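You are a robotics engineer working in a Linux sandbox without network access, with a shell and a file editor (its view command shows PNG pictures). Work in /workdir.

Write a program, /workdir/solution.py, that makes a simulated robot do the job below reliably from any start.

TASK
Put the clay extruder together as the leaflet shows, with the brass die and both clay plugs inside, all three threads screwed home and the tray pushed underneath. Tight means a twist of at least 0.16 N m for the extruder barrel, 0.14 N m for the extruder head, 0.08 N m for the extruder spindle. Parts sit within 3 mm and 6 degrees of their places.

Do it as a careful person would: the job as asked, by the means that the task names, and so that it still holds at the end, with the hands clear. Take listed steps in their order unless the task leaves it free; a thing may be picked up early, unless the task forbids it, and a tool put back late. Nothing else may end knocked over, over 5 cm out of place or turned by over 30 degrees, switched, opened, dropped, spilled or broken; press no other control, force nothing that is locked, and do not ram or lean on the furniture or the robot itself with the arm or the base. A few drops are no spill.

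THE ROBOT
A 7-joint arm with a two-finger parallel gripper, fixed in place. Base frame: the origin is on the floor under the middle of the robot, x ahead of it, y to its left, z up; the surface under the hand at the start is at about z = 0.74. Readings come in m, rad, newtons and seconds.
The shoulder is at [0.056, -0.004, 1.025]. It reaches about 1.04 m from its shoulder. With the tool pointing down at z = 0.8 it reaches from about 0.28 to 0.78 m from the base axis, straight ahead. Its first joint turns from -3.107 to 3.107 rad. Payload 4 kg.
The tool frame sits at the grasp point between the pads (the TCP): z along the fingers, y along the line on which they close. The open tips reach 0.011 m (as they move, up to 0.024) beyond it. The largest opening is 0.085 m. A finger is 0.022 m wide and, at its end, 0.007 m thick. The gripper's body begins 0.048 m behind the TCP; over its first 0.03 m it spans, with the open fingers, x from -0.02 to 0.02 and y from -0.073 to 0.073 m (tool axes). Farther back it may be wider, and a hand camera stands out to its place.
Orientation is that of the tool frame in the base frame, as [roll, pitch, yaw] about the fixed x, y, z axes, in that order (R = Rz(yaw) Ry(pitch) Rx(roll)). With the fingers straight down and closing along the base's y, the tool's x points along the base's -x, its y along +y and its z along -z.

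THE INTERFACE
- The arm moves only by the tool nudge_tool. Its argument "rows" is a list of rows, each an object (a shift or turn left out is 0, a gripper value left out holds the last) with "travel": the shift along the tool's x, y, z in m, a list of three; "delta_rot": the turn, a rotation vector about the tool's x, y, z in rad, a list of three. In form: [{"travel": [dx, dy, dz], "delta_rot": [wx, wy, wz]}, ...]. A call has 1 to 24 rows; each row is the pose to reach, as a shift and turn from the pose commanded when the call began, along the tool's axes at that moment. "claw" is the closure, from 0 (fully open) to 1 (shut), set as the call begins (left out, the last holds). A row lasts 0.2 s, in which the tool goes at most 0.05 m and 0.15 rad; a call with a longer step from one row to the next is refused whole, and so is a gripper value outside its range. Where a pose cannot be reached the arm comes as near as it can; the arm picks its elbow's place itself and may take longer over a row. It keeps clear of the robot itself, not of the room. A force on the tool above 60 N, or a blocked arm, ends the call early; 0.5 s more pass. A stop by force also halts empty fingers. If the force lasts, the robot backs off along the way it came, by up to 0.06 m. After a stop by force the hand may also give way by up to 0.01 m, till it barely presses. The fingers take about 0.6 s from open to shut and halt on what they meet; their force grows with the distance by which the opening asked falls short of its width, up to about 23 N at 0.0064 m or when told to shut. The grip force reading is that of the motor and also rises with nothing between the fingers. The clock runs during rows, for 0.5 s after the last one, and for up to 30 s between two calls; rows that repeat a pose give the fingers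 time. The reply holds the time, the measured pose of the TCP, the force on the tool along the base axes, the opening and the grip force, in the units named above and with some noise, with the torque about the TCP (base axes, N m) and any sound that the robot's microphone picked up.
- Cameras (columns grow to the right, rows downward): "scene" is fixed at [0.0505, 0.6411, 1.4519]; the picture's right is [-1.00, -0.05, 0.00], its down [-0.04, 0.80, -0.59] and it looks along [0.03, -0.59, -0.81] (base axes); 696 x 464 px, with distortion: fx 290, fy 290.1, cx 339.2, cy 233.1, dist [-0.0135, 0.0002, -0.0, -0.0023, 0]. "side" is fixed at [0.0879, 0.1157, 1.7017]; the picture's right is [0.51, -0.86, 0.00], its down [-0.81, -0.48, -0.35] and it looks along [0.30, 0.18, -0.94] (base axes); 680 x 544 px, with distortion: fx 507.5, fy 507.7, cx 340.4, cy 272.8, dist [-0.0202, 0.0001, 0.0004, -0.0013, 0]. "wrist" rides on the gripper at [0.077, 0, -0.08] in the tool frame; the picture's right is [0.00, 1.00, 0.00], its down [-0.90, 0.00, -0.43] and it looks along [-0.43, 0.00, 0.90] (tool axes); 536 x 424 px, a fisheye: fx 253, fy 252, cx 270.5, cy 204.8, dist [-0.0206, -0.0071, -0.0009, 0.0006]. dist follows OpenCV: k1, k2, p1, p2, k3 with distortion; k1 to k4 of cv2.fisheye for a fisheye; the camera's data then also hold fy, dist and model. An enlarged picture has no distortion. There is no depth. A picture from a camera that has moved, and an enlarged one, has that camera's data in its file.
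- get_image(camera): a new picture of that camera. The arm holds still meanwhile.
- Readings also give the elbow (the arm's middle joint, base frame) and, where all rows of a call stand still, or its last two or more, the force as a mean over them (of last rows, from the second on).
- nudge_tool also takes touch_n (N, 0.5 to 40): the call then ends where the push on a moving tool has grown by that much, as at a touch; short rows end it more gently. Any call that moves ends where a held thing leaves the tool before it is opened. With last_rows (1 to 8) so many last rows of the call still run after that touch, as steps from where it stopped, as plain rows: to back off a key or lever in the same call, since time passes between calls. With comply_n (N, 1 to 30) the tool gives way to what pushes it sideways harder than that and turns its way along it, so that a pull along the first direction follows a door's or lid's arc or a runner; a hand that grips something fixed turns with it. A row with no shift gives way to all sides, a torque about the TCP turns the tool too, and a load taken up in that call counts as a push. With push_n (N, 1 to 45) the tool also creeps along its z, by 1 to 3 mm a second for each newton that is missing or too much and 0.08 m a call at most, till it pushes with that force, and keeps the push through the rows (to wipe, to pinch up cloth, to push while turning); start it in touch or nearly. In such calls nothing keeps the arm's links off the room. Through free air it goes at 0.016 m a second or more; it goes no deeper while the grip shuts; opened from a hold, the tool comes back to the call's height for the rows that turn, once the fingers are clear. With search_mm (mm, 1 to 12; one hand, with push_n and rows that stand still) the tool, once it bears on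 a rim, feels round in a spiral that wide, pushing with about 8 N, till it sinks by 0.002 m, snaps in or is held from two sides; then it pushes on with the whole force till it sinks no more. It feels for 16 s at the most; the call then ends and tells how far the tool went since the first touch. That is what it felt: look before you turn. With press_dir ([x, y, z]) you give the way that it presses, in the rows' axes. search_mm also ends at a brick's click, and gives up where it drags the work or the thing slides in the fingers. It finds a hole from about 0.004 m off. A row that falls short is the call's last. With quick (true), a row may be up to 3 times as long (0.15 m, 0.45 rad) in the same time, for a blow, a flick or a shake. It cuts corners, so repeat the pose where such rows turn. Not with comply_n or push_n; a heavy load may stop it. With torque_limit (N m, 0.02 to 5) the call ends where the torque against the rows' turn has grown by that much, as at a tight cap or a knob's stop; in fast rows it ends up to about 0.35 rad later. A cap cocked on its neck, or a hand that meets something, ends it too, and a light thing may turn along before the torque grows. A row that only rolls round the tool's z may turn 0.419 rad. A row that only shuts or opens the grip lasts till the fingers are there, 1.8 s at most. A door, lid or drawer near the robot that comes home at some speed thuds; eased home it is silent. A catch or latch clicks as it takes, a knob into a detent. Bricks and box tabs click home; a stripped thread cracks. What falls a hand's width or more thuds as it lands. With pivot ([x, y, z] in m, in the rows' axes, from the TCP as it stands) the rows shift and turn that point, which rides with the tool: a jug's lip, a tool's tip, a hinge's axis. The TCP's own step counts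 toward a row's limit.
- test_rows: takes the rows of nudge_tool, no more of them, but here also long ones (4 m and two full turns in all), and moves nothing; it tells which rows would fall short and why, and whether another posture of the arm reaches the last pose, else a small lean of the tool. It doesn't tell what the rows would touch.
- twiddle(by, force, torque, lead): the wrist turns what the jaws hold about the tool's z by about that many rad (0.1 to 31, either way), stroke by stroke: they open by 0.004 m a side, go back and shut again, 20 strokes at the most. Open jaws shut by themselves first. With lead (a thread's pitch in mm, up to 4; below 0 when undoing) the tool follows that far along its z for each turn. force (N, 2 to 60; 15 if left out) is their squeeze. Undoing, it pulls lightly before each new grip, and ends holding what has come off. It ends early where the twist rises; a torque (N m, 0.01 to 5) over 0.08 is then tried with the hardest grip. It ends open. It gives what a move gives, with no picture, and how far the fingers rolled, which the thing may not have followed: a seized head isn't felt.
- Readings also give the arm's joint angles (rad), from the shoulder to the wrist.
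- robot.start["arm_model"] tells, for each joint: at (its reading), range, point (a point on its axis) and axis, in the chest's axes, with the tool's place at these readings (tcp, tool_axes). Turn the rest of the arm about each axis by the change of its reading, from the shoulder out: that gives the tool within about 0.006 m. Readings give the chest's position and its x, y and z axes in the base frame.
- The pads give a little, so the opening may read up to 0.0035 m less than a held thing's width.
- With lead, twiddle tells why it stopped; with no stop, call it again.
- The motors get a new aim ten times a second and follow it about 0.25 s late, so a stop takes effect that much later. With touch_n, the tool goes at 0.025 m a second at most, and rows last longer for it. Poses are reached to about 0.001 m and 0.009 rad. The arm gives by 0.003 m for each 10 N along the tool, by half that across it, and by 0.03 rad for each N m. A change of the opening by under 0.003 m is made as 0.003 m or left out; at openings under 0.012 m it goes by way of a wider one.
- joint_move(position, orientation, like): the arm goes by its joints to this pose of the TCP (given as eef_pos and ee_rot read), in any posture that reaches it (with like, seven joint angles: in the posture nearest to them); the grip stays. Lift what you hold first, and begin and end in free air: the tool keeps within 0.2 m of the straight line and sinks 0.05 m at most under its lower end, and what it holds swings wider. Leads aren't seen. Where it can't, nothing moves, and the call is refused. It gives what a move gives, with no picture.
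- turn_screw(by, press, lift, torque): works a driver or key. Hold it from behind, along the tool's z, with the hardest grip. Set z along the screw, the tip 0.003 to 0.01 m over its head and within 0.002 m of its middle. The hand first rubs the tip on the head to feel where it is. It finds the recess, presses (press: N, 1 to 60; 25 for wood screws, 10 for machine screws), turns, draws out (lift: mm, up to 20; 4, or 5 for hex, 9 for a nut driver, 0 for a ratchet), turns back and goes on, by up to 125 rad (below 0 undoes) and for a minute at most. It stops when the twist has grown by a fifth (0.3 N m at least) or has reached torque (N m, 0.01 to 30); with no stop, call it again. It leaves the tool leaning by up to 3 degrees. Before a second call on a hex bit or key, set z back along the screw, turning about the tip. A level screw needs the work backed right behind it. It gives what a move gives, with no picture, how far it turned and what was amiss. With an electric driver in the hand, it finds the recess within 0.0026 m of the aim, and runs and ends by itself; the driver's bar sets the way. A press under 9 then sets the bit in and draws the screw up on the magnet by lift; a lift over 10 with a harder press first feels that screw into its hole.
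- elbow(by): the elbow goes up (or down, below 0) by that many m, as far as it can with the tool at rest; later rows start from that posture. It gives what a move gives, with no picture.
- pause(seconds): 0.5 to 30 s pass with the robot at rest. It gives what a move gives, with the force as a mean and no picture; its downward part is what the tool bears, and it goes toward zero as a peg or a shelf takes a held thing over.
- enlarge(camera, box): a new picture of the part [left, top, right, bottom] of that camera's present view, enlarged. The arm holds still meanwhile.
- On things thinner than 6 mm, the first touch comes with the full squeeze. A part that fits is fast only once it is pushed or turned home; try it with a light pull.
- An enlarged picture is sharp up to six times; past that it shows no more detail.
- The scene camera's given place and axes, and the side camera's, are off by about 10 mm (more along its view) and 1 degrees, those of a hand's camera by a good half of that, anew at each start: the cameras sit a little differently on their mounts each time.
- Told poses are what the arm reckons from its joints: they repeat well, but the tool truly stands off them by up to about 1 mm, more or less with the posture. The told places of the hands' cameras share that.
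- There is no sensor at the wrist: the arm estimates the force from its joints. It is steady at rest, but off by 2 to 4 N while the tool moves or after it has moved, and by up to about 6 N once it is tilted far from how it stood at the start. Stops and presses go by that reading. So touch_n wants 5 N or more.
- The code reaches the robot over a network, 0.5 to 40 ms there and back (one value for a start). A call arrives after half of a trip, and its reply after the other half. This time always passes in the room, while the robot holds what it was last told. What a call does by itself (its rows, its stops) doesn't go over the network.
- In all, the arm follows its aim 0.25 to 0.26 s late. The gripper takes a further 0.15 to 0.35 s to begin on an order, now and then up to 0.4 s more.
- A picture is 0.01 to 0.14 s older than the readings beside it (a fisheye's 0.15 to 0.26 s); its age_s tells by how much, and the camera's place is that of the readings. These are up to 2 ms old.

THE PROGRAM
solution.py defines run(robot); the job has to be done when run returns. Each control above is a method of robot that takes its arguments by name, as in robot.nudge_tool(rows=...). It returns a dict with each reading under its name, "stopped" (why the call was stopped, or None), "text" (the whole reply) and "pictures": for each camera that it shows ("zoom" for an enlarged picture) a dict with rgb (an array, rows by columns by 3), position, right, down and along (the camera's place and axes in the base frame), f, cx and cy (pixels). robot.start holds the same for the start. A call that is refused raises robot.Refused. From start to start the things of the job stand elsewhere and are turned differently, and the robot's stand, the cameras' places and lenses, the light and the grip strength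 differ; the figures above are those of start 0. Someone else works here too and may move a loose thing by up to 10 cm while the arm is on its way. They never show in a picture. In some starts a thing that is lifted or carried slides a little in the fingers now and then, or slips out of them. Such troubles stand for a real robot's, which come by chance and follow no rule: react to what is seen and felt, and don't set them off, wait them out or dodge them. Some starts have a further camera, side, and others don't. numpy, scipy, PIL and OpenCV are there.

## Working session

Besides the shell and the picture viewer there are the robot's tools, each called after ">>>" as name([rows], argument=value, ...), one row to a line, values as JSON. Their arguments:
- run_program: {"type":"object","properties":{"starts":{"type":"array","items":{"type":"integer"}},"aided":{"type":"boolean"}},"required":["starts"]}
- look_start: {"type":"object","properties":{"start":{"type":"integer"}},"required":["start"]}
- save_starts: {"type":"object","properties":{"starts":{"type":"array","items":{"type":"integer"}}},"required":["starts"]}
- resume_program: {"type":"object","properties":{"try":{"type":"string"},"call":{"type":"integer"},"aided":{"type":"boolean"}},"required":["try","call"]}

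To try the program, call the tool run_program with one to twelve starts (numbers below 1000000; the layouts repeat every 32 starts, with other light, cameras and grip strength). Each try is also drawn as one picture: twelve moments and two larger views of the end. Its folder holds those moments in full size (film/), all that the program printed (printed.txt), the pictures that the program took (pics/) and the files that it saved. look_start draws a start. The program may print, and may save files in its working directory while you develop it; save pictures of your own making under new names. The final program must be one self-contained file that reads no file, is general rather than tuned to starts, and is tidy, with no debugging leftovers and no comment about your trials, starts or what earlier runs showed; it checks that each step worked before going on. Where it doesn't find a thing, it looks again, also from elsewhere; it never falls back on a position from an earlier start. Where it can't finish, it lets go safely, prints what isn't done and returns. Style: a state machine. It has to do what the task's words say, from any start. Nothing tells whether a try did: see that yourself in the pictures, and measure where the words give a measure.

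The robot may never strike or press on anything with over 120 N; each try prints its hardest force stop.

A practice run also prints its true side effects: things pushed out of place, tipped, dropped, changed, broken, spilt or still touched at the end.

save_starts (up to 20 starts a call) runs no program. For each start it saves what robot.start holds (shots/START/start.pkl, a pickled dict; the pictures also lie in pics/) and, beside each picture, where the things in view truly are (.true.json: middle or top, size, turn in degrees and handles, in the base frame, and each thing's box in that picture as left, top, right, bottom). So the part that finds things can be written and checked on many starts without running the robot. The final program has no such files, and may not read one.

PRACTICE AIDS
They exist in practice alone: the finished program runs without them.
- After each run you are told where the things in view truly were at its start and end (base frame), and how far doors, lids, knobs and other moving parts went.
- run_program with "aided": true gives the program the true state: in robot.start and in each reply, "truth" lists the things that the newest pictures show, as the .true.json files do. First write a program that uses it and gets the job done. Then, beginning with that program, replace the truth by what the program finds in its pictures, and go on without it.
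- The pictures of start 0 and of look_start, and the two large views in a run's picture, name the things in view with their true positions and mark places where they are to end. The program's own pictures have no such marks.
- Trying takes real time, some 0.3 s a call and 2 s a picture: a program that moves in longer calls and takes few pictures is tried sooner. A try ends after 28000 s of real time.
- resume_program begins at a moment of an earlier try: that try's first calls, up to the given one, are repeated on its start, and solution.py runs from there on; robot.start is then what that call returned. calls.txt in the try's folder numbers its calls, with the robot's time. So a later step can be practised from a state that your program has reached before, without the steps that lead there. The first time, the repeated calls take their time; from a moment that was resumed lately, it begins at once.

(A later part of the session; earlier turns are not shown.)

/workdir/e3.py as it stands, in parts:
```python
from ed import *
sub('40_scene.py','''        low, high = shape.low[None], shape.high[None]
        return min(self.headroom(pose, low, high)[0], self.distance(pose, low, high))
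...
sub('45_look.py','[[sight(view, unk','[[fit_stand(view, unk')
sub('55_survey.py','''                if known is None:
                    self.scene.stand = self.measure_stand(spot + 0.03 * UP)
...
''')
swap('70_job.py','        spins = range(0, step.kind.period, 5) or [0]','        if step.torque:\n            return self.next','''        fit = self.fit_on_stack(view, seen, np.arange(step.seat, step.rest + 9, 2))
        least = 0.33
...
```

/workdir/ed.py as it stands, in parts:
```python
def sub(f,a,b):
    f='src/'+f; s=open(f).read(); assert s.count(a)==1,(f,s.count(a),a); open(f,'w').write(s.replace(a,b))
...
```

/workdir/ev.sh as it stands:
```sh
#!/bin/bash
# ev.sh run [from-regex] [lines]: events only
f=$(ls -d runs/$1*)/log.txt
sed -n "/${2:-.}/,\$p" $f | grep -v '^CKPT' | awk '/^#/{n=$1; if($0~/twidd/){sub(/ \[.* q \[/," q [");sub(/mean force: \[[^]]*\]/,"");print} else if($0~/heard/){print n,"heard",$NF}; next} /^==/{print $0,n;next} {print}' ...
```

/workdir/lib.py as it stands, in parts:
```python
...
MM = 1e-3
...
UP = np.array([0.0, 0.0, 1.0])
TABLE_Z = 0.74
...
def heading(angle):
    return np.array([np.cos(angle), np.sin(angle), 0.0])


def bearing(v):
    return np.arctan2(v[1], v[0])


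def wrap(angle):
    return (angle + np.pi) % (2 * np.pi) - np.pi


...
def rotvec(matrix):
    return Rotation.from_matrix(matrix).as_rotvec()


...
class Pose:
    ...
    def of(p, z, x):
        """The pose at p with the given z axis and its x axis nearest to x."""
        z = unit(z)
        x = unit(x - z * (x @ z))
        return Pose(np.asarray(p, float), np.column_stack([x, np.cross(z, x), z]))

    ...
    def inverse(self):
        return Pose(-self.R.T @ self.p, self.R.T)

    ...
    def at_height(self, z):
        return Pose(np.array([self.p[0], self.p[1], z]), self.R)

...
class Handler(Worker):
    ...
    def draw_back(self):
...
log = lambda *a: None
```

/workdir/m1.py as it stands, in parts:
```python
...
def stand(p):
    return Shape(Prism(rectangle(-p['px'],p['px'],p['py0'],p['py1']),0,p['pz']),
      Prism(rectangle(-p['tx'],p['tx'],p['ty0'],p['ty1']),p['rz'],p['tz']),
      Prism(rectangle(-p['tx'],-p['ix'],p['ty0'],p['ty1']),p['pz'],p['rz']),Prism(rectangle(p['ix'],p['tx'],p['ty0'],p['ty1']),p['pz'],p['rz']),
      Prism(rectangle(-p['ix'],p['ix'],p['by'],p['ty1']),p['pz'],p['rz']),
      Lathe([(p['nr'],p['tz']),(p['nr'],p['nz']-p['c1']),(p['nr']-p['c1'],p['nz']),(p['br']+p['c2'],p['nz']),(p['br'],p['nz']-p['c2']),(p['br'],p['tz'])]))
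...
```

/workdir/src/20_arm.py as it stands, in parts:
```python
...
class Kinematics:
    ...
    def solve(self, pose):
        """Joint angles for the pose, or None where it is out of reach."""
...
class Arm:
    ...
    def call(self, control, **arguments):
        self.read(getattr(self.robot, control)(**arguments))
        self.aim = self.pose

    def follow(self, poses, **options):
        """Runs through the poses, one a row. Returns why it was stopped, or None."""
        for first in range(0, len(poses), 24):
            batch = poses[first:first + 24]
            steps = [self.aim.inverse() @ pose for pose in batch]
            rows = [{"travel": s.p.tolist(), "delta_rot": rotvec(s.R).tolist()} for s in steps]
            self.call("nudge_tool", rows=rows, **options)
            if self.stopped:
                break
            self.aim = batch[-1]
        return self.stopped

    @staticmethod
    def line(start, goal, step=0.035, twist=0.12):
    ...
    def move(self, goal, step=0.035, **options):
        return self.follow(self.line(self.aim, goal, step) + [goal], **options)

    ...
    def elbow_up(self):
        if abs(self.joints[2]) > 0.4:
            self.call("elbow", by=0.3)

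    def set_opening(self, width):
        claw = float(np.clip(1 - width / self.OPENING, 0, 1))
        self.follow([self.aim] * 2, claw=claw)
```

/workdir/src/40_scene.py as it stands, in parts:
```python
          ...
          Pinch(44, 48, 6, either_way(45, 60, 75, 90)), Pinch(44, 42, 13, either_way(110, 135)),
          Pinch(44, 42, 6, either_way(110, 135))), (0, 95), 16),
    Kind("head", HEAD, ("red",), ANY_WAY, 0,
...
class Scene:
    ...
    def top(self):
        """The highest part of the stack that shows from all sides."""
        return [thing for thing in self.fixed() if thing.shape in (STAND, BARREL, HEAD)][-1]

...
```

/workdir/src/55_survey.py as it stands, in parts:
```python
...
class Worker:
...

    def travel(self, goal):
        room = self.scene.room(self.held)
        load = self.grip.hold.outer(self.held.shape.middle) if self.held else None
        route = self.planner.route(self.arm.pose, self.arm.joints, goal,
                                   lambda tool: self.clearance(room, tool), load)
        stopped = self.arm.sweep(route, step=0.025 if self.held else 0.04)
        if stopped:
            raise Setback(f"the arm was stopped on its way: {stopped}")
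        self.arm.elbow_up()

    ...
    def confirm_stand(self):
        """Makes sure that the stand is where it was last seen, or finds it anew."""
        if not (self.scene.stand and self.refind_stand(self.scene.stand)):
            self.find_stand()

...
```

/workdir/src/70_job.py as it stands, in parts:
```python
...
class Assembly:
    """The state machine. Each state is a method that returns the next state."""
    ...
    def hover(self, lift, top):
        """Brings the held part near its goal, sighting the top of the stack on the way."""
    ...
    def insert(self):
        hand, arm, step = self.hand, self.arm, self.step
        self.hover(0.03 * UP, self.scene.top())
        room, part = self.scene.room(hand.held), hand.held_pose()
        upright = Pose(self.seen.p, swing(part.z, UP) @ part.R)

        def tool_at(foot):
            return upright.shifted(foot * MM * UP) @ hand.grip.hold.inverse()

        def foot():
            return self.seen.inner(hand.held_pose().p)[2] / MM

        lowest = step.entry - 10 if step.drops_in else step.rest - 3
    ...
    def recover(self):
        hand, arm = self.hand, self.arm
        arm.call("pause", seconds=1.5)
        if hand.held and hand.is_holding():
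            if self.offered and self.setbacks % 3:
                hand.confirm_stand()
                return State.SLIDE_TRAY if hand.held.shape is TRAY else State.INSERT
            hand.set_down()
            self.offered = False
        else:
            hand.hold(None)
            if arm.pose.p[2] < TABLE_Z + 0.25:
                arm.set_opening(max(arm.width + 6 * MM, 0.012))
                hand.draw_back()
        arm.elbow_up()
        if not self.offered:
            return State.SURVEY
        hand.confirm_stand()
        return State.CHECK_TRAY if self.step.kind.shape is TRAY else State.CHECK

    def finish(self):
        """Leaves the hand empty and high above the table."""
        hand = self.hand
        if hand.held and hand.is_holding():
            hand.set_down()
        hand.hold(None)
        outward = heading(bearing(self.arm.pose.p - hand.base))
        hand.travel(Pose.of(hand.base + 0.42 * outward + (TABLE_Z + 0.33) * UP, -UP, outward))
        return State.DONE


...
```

```bash
cd /workdir; python3 - <<'E'
from ed import *
sub('40_scene.py','(0, 95), 16)','(0, 95), 20)')
sub('20_arm.py','''            self.call("nudge_tool", rows=rows, **options)
            if self.stopped:
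''','''            self.call("nudge_tool", rows=rows, **options)
            miss = self.pose.inverse() @ batch[-1]
            log('miss', np.linalg.norm(miss.p) * 1000, np.linalg.norm(rotvec(miss.R))) if not self.stopped and max(np.linalg.norm(miss.p) * 10, np.linalg.norm(rotvec(miss.R))) > 0.04 else 0
            if np.linalg.norm(miss.p) > 15 * MM or np.linalg.norm(rotvec(miss.R)) > 0.15:
                self.stopped = self.stopped or "it fell short of a pose"
            if self.stopped:
''')
sub('20_arm.py','''    def set_opening(self''','''    def is_mirrored(self):
        """Whether the shoulder or the wrist bends the other way than Kinematics reckons with."""
        swivel = wrap(self.joints[0] - bearing(self.pose.p - self.kinematics.base))
        return abs(swivel) > 1.7 or self.joints[5] < 0

    def move_joints(self, goal):
        """Goes to the goal by the joints, into the posture that Kinematics reckons with."""
        self.call("joint_move", position=goal.p.tolist(), like=self.kinematics.solve(goal).tolist(),
                  orientation=Rotation.from_matrix(goal.R).as_euler("xyz").tolist())

    def set_opening(self''')
sub('55_survey.py','''    def travel(self, goal):
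''','''    def perch(self):
        """A pose high over everything on the table, near the hand's present bearing."""
        outward = heading(min(bearing(self.arm.pose.p - self.base), self.MOST_AZIMUTH))
        return Pose.of(self.base + 0.42 * outward + (TABLE_Z + 0.35) * UP, -UP, outward)

    def reset_posture(self):
        """Lifts the hand straight up and sets the joints in order there."""
        arm, perch = self.arm, self.perch()
        arm.move(arm.pose.at_height(max(arm.pose.p[2], perch.p[2])))
        arm.move_joints(perch)

    def travel(self, goal):
        if self.arm.is_mirrored():
            self.reset_posture()
''')
sub('70_job.py','''        outward = heading(bearing(self.arm.pose.p - hand.base))
        hand.travel(Pose.of(hand.base + 0.42 * outward + (TABLE_Z + 0.33) * UP, -UP, outward))
''','''        hand.travel(hand.perch())
''')
sub('70_job.py','''                hand.draw_back()
        arm.elbow_up()
''','''                hand.draw_back()
            if self.setbacks % 4 == 0:
                hand.reset_posture()
        arm.elbow_up()
''')
sub('70_job.py','''        self.hover(0.03 * UP, self.scene.top())
''','''        self.hover(0.03 * UP, self.scene.top())
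        self.seen = self.seen.at_height(TABLE_Z)
''')
E
cat > dev/e9.py <<'E'
def experiment(px):
    A=Assembly(px); h=A.hand; arm=A.arm
    print('mirrored',arm.is_mirrored(),arm.joints)
    h.reset_posture(); print(arm.joints,arm.stopped,arm.pose.p)
    h.confirm_stand(); print(arm.joints,h.scene.stand.p)
    h.reset_posture(); print(arm.joints,arm.stopped,arm.pose.p)
E
./build.sh e9
```

```text
(no output)
```

>>> run_program(starts=[341,135,360], aided=true)

```text
start 341: the program ran to its end; ended at 45 s after 19 calls; force stops 0; side effects: none; picture: runs/024_start341/film.png
truly, at the start (base frame, m): clay extruder stand middle [0.585, 0.491, 0.772], turned -48.0 degrees; brass twig die middle [0.283, 0.484, 0.75], turned -40.0 degrees; grey clay plug middle [0.412, 0.453, 0.751], turned 82.0 degrees; grey clay plug middle [0.345, 0.64, 0.763], turned 136.0 degrees; extruder piston middle [0.432, 0.34, 0.752], turned 96.0 degrees; yellow catch tray middle [0.8, 0.242, 0.762], turned -49.0 degrees; extruder barrel middle [0.691, 0.186, 0.777], turned -62.0 degrees; extruder head middle [0.622, 0.279, 0.765], turned 57.0 degrees; extruder spindle middle [0.685, 0.314, 0.785], turned -49.0 degrees
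truly, at the end (base frame, m): clay extruder stand middle [0.585, 0.491, 0.772], turned -48.0 degrees; brass twig die middle [0.283, 0.484, 0.75], turned -40.0 degrees; grey clay plug middle [0.412, 0.453, 0.751], turned 82.0 degrees; grey clay plug middle [0.345, 0.64, 0.763], turned 136.0 degrees; extruder piston middle [0.432, 0.34, 0.752], turned 96.0 degrees; yellow catch tray middle [0.8, 0.242, 0.762], turned -49.0 degrees; extruder barrel middle [0.691, 0.186, 0.777], turned -62.0 degrees; extruder head middle [0.622, 0.279, 0.765], turned 57.0 degrees; extruder spindle middle [0.685, 0.314, 0.785], turned -49.0 degrees; red star die middle [0.344, 0.516, 0.759], turned -44.0 degrees
mirrored True [ 2.142 -0.747  1.375  1.513  0.744  1.745  2.466]
[-0.072  0.258  0.021  1.414 -0.002  1.471  0.009] None [ 0.4784 -0.0362  1.0902]
[ 0.845  0.869  0.312  0.927 -0.269  1.201 -1.574] [0.5847 0.4916 0.74  ]
[ 0.709  0.258 -0.01   1.412 -0.002  1.473  0.002] None [0.3746 0.2779 1.0907]

start 135: the program ran to its end; ended at 43 s after 18 calls; force stops 0; side effects: none; picture: runs/024_start135/film.png
truly, at the start (base frame, m): clay extruder stand middle [0.439, 0.376, 0.772], turned -49.0 degrees; brass twig die middle [0.323, 0.575, 0.759], turned -172.0 degrees; grey clay plug middle [0.48, 0.511, 0.751], turned 161.0 degrees; grey clay plug middle [0.226, 0.54, 0.763], turned 131.0 degrees; extruder piston middle [0.338, 0.301, 0.752], turned 169.0 degrees; yellow catch tray middle [0.704, 0.133, 0.762], turned -48.0 degrees; extruder barrel middle [0.727, 0.298, 0.773], turned 42.0 degrees; extruder head middle [0.493, 0.22, 0.762], turned 8.0 degrees; extruder spindle middle [0.588, 0.203, 0.785], turned -48.0 degrees; extruder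 ware board middle [0.635, 0.151, 0.761], turned -48.0 degrees
truly, at the end (base frame, m): clay extruder stand middle [0.439, 0.376, 0.772], turned -49.0 degrees; brass twig die middle [0.323, 0.575, 0.759], turned -172.0 degrees; grey clay plug middle [0.48, 0.511, 0.751], turned 161.0 degrees; grey clay plug middle [0.226, 0.54, 0.763], turned 131.0 degrees; extruder piston middle [0.338, 0.301, 0.752], turned 169.0 degrees; yellow catch tray middle [0.704, 0.133, 0.762], turned -48.0 degrees; extruder barrel middle [0.727, 0.298, 0.773], turned 42.0 degrees; extruder head middle [0.493, 0.22, 0.762], turned 8.0 degrees; extruder spindle middle [0.588, 0.203, 0.785], turned -48.0 degrees; red star die middle [0.213, 0.417, 0.759], turned -49.0 degrees; extruder ware board middle [0.635, 0.151, 0.761], turned -48.0 degrees
mirrored True [ 2.08  -0.829  1.354  1.611  0.812  1.702  2.456]
[-0.143  0.257  0.017  1.419 -0.003  1.464  0.005] None [ 0.4754 -0.0644  1.0898]
[ 0.995  0.625  0.464  1.41  -0.293  1.173 -1.466] [0.4392 0.3763 0.74  ]
[ 0.745  0.257  0.03   1.417 -0.012  1.468  0.01 ] None [0.3733 0.28   1.0902]

start 360: the program ran to its end; ended at 39 s after 17 calls; force stops 0; side effects: none; picture: runs/024_start360/film.png
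truly, at the start (base frame, m): clay extruder stand middle [0.372, 0.426, 0.772], turned -65.0 degrees; brass twig die middle [0.322, 0.57, 0.759], turned -84.0 degrees; grey clay plug middle [0.134, 0.503, 0.763], turned -126.0 degrees; grey clay plug middle [0.123, 0.57, 0.763], turned 129.0 degrees; extruder piston middle [0.251, 0.618, 0.764], turned -108.0 degrees; yellow catch tray middle [0.587, 0.163, 0.762], turned -45.0 degrees; extruder barrel middle [0.463, 0.043, 0.777], turned 169.0 degrees; extruder head middle [0.283, 0.18, 0.753], turned 3.0 degrees; extruder spindle middle [0.467, 0.226, 0.785], turned -45.0 degrees; red star die middle [0.106, 0.447, 0.759], turned -51.0 degrees; blue ribbon die middle [0.0, 0.58, 0.759], turned -51.0 degrees; die ware board middle [0.139, 0.582, 0.746], turned -51.0 degrees
truly, at the end (base frame, m): clay extruder stand middle [0.372, 0.426, 0.772], turned -65.0 degrees; brass twig die middle [0.322, 0.57, 0.759], turned -84.0 degrees; grey clay plug middle [0.134, 0.503, 0.763], turned -126.0 degrees; grey clay plug middle [0.123, 0.57, 0.763], turned 129.0 degrees; extruder piston middle [0.251, 0.618, 0.764], turned -108.0 degrees; yellow catch tray middle [0.587, 0.163, 0.762], turned -45.0 degrees; extruder barrel middle [0.463, 0.043, 0.777], turned 169.0 degrees; extruder head middle [0.283, 0.18, 0.753], turned 3.0 degrees; extruder spindle middle [0.467, 0.226, 0.785], turned -45.0 degrees; red star die middle [0.106, 0.447, 0.759], turned -51.0 degrees; extruder ware board middle [0.516, 0.177, 0.761], turned -45.0 degrees; extruder leaflet middle [0.545, 0.615, 0.873], turned -42.0 degrees
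mirrored False [ 1.662  0.157 -0.01   1.55   0.002  1.435  1.471]
[ 1.382  0.258 -0.009  1.414 -0.002  1.47   0.005] None [0.1335 0.4137 1.0902]
[ 0.991  0.586  0.152  1.424 -0.089  1.133 -1.632] [0.3716 0.426  0.74  ]
[ 0.876  0.258 -0.03   1.414  0.01   1.468 -0.009] None [0.3213 0.3295 1.0904]
```

```bash
cd /workdir; ./ev.sh 023_start362 "== FETCH die" 26; ls runs/023_start362 | grep -v "^fit_\|^ck_"; grep -n "pic" runs/023_start362/log.txt | grep -E "CHECK (die|barrel)|INSERT (barrel|plug)" | cut -c1-60
```

```text
== FETCH die 
take die lean 0 0.91 [-0.179 -0.072 0.797] tilt 0.1 0.0
hold die 0.89 61 0.89 64 [-0. -0.1 0.2 -0. 0.1 -0. ] [-0. -0.1 0.3 -0. 0.1 -0. ]
== INSERT die #52
share 0.805
sight stand 0.66 115 [-0. 0.1 0.4]
hold die 0.9 57 0.89 62 [ 0.1 0.3 0. -0.1 0. 0. ] [ 0.1 0.3 0.1 -0.1 -0. 0. ]
insert die foot 59.516 lowest 57.8
== CHECK die #61
sight stand 0.71 144 [-0.6 0.1 -0.2]
check die 0.93 75 foot 60.01 seat 59.8 tilt 0.2 [-0. 1.] least 0.33
== FETCH barrel #64
take barrel lean 60 0.51 [-0.491 0.220 -0.577] tilt 96.3 96.1
hold barrel 0.48 14 0.47 12 [-0.3 -0.2 1. 0.1 -0.9 -0.1] [-1.2 0.8 3.3 0.2 -3.3 -0.3]
== INSERT barrel #73
share 0.785
sight stand 0.71 133 [-0. 0.2 0.6]
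hold barrel 0.52 19 0.55 22 [ 0.2 0.2 0.1 -0. 0.5 0. ] [ 1. 0.3 -1.7 0.2 5.6 -0.2]
insert barrel foot 57.879 lowest 55.5
== CHECK barrel #85
sight stand 0.69 101 [-0.5 -0.5 -1.6]
check barrel 0.69 70 foot 57.8 seat 54 tilt 0.1 [ 0. -0.1] least 0.33
== REGRIP barrel #88
sight barrel 0.69 76 [ 1.2 -0.1 1.2]
== SCREW barrel #93
#94 190.6/371 twidd 0 {'by': 6.9, 'lead': 1.5, 'torque': 0.26} q [ 1.05 0.86 0.47 1.12 -0.37 1.24 -2.32] | fingers rolled: 6.894 | strokes: 3
calls.txt
film
film.png
log.txt
pics
printed.txt
shots.pkl
solution.py
92:#64 pic 25 CHECK die {'camera': 'wrist', 'box': [181, 170
114:#77 pic 28 INSERT barrel {'camera': 'wrist', 'box': [103
116:#78 pic 29 INSERT barrel {'camera': 'wrist', 'box': [121
129:#88 pic 30 CHECK barrel {'camera': 'wrist', 'box': [181,
159:#110 pic 32 CHECK barrel {'camera': 'wrist', 'box': [181
233:#158 pic 49 INSERT plug {'camera': 'wrist', 'box': [206,
235:#159 pic 50 INSERT plug {'camera': 'wrist', 'box': [212,
265:#177 pic 54 INSERT plug {'camera': 'wrist', 'box': [206,
267:#178 pic 55 INSERT plug {'camera': 'wrist', 'box': [212,
```

```bash
cd /workdir; ./ev.sh 023_start358 "== FETCH barrel" 14
```

```text
== FETCH barrel 
take barrel lean 90 0.45 [-0.538 0.376 1.233] tilt 95.6 95.3
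hold barrel 0.51 27 0.51 28 [ 0. -0.1 -0.6 -0. -0.2 -0.5] [ 0. -0.1 -0.6 -0. -0.2 -0.5]
== INSERT barrel #79
share 0.0
sight stand 0.53 22 [-3.7 0. -0.1]
hold barrel 0.58 33 0.52 29 [-0.1 -0.4 0.7 0. 0.5 -0.1] [ 0.1 -0.6 -0.4 -0. -0.7 0.1]
first stop 73.582
insert barrel foot 73.607 lowest 55.5
searched foot 58.911 stopped in row 3: it sank and bears again, or is held from two sides; the commanded pose is now the measured one
== CHECK barrel #92
sight stand 0.66 94 [ 0.6 0.1 -0.3]
check barrel 0.66 83 foot 58.72 seat 54 tilt 0.3 [-0.4 0.4] least 0.33
== REGRIP barrel #97
```

```bash
cd /workdir && ./build.sh full && wc -l solution.py && ls runs | tail -30 && cat build.sh
```

```text
2157 solution.py
021_start323
021_start325
021_start326
021_start327
021_start328
021_start329
021_start330
021_start331
021_start332
022_start322
022_start323
022_start325
022_start326
022_start327
022_start328
023_start341
023_start353
023_start354
023_start355
023_start356
023_start357
023_start358
023_start359
023_start360
023_start361
023_start362
023_start363
024_start135
024_start341
024_start360
#!/bin/bash
# build.sh [experiment [checkpoint.pkl]]: without argument the final program
cd /workdir
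if [ -z "$1" ]; then cat src/*.py | grep -v '^ *log(' > solution.py
else cat src/*.py | sed 's/^def run(robot):/def real_run(robot):/' > solution.py; cat dev/proxy.py dev/aid.py dev/$1.py >> solution.py
  if [ -n "$2" ]; then python3 -c "import sys,base64,zlib;print('CK=',base64.b64encode(zlib.compress(open('$2','rb').read())))" >> solution.py; else echo 'CK=None' >> solution.py; fi
fi
cat src/*.py > lib.py; echo 'log = lambda *a: None' >> lib.py
python3 -m py_compile solution.py
```

```bash
cd /workdir && cat src/10_head.py src/20_arm.py
```

```text
"""Assembles the clay extruder: die, barrel, two plugs, piston, head, spindle, tray.

The wrist camera charts the table by colour and finds each thing's pose by fitting its shape to
the edges in a close-up. A state machine (Assembly) fetches the parts in turn, puts each in its
place, screws it home if it has a thread, and measures the result before it goes on.
"""
from contextlib import contextmanager
from dataclasses import dataclass, field, replace
from enum import Enum
from itertools import product

import cv2
import numpy as np
from scipy import ndimage
from scipy.optimize import least_squares
from scipy.spatial.transform import Rotation

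MM = 1e-3
DEG = np.pi / 180
UP = np.array([0.0, 0.0, 1.0])
TABLE_Z = 0.74


class Setback(Exception):
    """A step did not work; the state machine decides what to do about it."""


# ---------------------------------------------------------------- geometry

def unit(v):
    v = np.asarray(v, float)
    return v / (np.linalg.norm(v, axis=-1, keepdims=True) + 1e-12)


def heading(angle):
    return np.array([np.cos(angle), np.sin(angle), 0.0])


def bearing(v):
    return np.arctan2(v[1], v[0])


def wrap(angle):
    return (angle + np.pi) % (2 * np.pi) - np.pi


def angle_between(a, b):
    return np.arccos(np.clip(unit(a) @ unit(b), -1, 1))


def turn(rotvec):
    return cv2.Rodrigues(np.asarray(rotvec, float))[0]


def rotvec(matrix):
    return Rotation.from_matrix(matrix).as_rotvec()


def swing(a, b):
    """The shortest rotation that takes direction a to direction b."""
    return turn(unit(np.cross(a, b)) * angle_between(a, b))


@dataclass(frozen=True, eq=False)
class Pose:
    p: np.ndarray
    R: np.ndarray = field(default_factory=lambda: np.eye(3))

    @staticmethod
    def of(p, z, x):
        """The pose at p with the given z axis and its x axis nearest to x."""
        z = unit(z)
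        x = unit(x - z * (x @ z))
        return Pose(np.asarray(p, float), np.column_stack([x, np.cross(z, x), z]))

    x = property(lambda self: self.R[:, 0])
    y = property(lambda self: self.R[:, 1])
    z = property(lambda self: self.R[:, 2])

    def __matmul__(self, other):
        return Pose(self.p + self.R @ other.p, self.R @ other.R)

    def inverse(self):
        return Pose(-self.R.T @ self.p, self.R.T)

    def outer(self, points):
        return np.asarray(points) @ self.R.T + self.p

    def inner(self, points):
        return (np.asarray(points) - self.p) @ self.R

    def shifted(self, shift):
        return Pose(self.p + shift, self.R)

    def at_height(self, z):
        return Pose(np.array([self.p[0], self.p[1], z]), self.R)

    def toward(self, other, share):
        return Pose(self.p + share * (other.p - self.p),
                    self.R @ turn(share * rotvec(self.R.T @ other.R)))


def spun(angle):
    return Pose(np.zeros(3), turn(UP * angle))


def levelled(pose):
    """The pose, set level on the table."""
    return Pose(pose.p).at_height(TABLE_Z) @ spun(bearing(pose.x))


def pitched(angle):
    """A turn about the tool's y; a positive one lifts the camera's side."""
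    return Pose(np.zeros(3), turn([0, angle, 0]))


def backed(tool, distance):
    return tool.shifted(-distance * tool.z)


# ---------------------------------------------------------------- the arm

class Kinematics:
    """Reach and joint limits of the arm with its elbow up."""

    def __init__(self, start):
        model = start["arm_model"]
        chest = Pose(np.array(start["chest position"]), np.array(start["chest axes"]).T)
        axes = np.array(model["tool_axes"]) @ chest.R.T
        self.low, self.high = np.array(model["range"]).T
        self.points = chest.outer(model["point"])
        self.axes = unit(np.array(model["axis"]) @ chest.R.T)
        self.tool = Pose.of(chest.outer(model["tcp"]), axes[2], axes[0])
        self.tool, self.points, self.axes = self.chain(-np.array(model["at"]))
        self.base = self.points[0] * [1, 1, 0]
        self.signs = np.sign(self.axes.sum(1))

    def chain(self, joints):
        """The tool's pose, and a point and the axis of each joint."""
        link, points, axes = Pose(np.zeros(3)), [], []
        for point, axis, angle in zip(self.points, self.axes, joints):
            points.append(link.outer(point))
            axes.append(link.R @ axis)
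            R = turn(axis * angle)
            link = link @ Pose(point - R @ point, R)
        return link @ self.tool, np.array(points), np.array(axes)

    def solve(self, pose):
        """Joint angles for the pose, or None where it is out of reach."""
        shoulder, elbow, wrist = self.points[[1, 3, 5], 2]
        upper, fore = elbow - shoulder, wrist - elbow
        centre = pose.p - (self.tool.p[2] - wrist) * pose.z - self.base - shoulder * UP
        swivel, out = bearing(centre), np.hypot(*centre[:2])
        cosine = (out ** 2 + centre[2] ** 2 - upper ** 2 - fore ** 2) / (2 * upper * fore)
        if abs(cosine) > 1:
            return None
        bend = np.arccos(cosine)
        lift = np.arctan2(out, centre[2]) - np.arctan2(fore * np.sin(bend), upper + fore * cosine)
        rest = (turn(UP * swivel) @ turn([0, lift + bend, 0])).T @ pose.R @ self.tool.R.T
        return self.signs * [swivel, lift, 0, bend, bearing(rest[:, 2]),
                             np.arccos(np.clip(rest[2, 2], -1, 1)), np.arctan2(rest[2, 1], -rest[2, 0])]

    @staticmethod
    def most_swivel(joints):
        """The robot's mast is in the first joint's way, and its head sooner for a high elbow."""
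        return 1.45 + 0.3 * joints[1]

    def slack(self, joints):
        """How far the joints are from their ends, from the mast and from a straight elbow or wrist."""
        if joints is None:
            return -1.0
        return min((joints - self.low).min(), (self.high - joints).min(),
                   self.most_swivel(joints) - joints[0], joints[3] - 0.1, joints[5] - 0.15)


class Arm:
    """Moves the tool and keeps the latest readings."""
    OPENING = 0.0853

    def __init__(self, robot):
        self.robot = robot
        self.kinematics = Kinematics(robot.start)
        self.read(robot.start)
        self.aim = self.pose

    def read(self, reply):
        self.pose = Pose(np.array(reply["eef_pos"]),
                         Rotation.from_euler("xyz", reply["ee_rot"]).as_matrix())
        self.joints = np.array(reply["joint angles"])
        self.width = reply["width"]
        self.stopped = reply["stopped"]

    def call(self, control, **arguments):
        self.read(getattr(self.robot, control)(**arguments))
        self.aim = self.pose

    def follow(self, poses, **options):
        """Runs through the poses, one a row. Returns why it was stopped, or None."""
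        for first in range(0, len(poses), 24):
            batch = poses[first:first + 24]
            steps = [self.aim.inverse() @ pose for pose in batch]
            rows = [{"travel": s.p.tolist(), "delta_rot": rotvec(s.R).tolist()} for s in steps]
            self.call("nudge_tool", rows=rows, **options)
            miss = self.pose.inverse() @ batch[-1]
            log('miss', np.linalg.norm(miss.p) * 1000, np.linalg.norm(rotvec(miss.R))) if not self.stopped and max(np.linalg.norm(miss.p) * 10, np.linalg.norm(rotvec(miss.R))) > 0.04 else 0
            if np.linalg.norm(miss.p) > 15 * MM or np.linalg.norm(rotvec(miss.R)) > 0.15:
                self.stopped = self.stopped or "it fell short of a pose"
            if self.stopped:
                break
            self.aim = batch[-1]
        return self.stopped

    @staticmethod
    def line(start, goal, step=0.035, twist=0.12):
        rows = int(max(np.linalg.norm(goal.p - start.p) / step,
                       np.linalg.norm(rotvec(start.R.T @ goal.R)) / twist)) + 1
        return [start.toward(goal, (k + 1) / rows) for k in range(rows)]

    def move(self, goal, step=0.035, **options):
        return self.follow(self.line(self.aim, goal, step) + [goal], **options)

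    def settle(self, goal):
        """Moves to the goal and works the joints' dead band out of the pose."""
        self.move(goal, step=0.015)
        for _ in range(3):
            miss = goal.p - self.pose.p
            if self.stopped or np.linalg.norm(miss * [1, 1, 0.5]) < 0.5 * MM:
                break
            self.follow([self.aim.shifted(0.8 * miss)] * 2)

    def sweep(self, waypoints, step=0.04, twist=0.13):
        """Runs through the waypoints at an even speed."""
        waypoints = [self.aim, *waypoints]
        cost = [max(np.linalg.norm(b.p - a.p) / step, np.linalg.norm(rotvec(a.R.T @ b.R)) / twist)
                for a, b in zip(waypoints, waypoints[1:])]
        marks = np.r_[0, np.cumsum(np.array(cost) + 1e-6)]
        poses = []
        for mark in np.linspace(0, marks[-1], int(marks[-1]) + 2)[1:-1]:
            k = np.searchsorted(marks, mark) - 1
            poses.append(waypoints[k].toward(waypoints[k + 1], (mark - marks[k]) / cost[k]))
        return self.follow(poses + [waypoints[-1]] * 2)

    def elbow_up(self):
        if abs(self.joints[2]) > 0.4:
            self.call("elbow", by=0.3)

    def is_mirrored(self):
        """Whether the shoulder or the wrist bends the other way than Kinematics reckons with."""
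        swivel = wrap(self.joints[0] - bearing(self.pose.p - self.kinematics.base))
        return abs(swivel) > 1.7 or self.joints[5] < 0

    def move_joints(self, goal):
        """Goes to the goal by the joints, into the posture that Kinematics reckons with."""
        self.call("joint_move", position=goal.p.tolist(), like=self.kinematics.solve(goal).tolist(),
                  orientation=Rotation.from_matrix(goal.R).as_euler("xyz").tolist())

    def set_opening(self, width):
        claw = float(np.clip(1 - width / self.OPENING, 0, 1))
        self.follow([self.aim] * 2, claw=claw)
```

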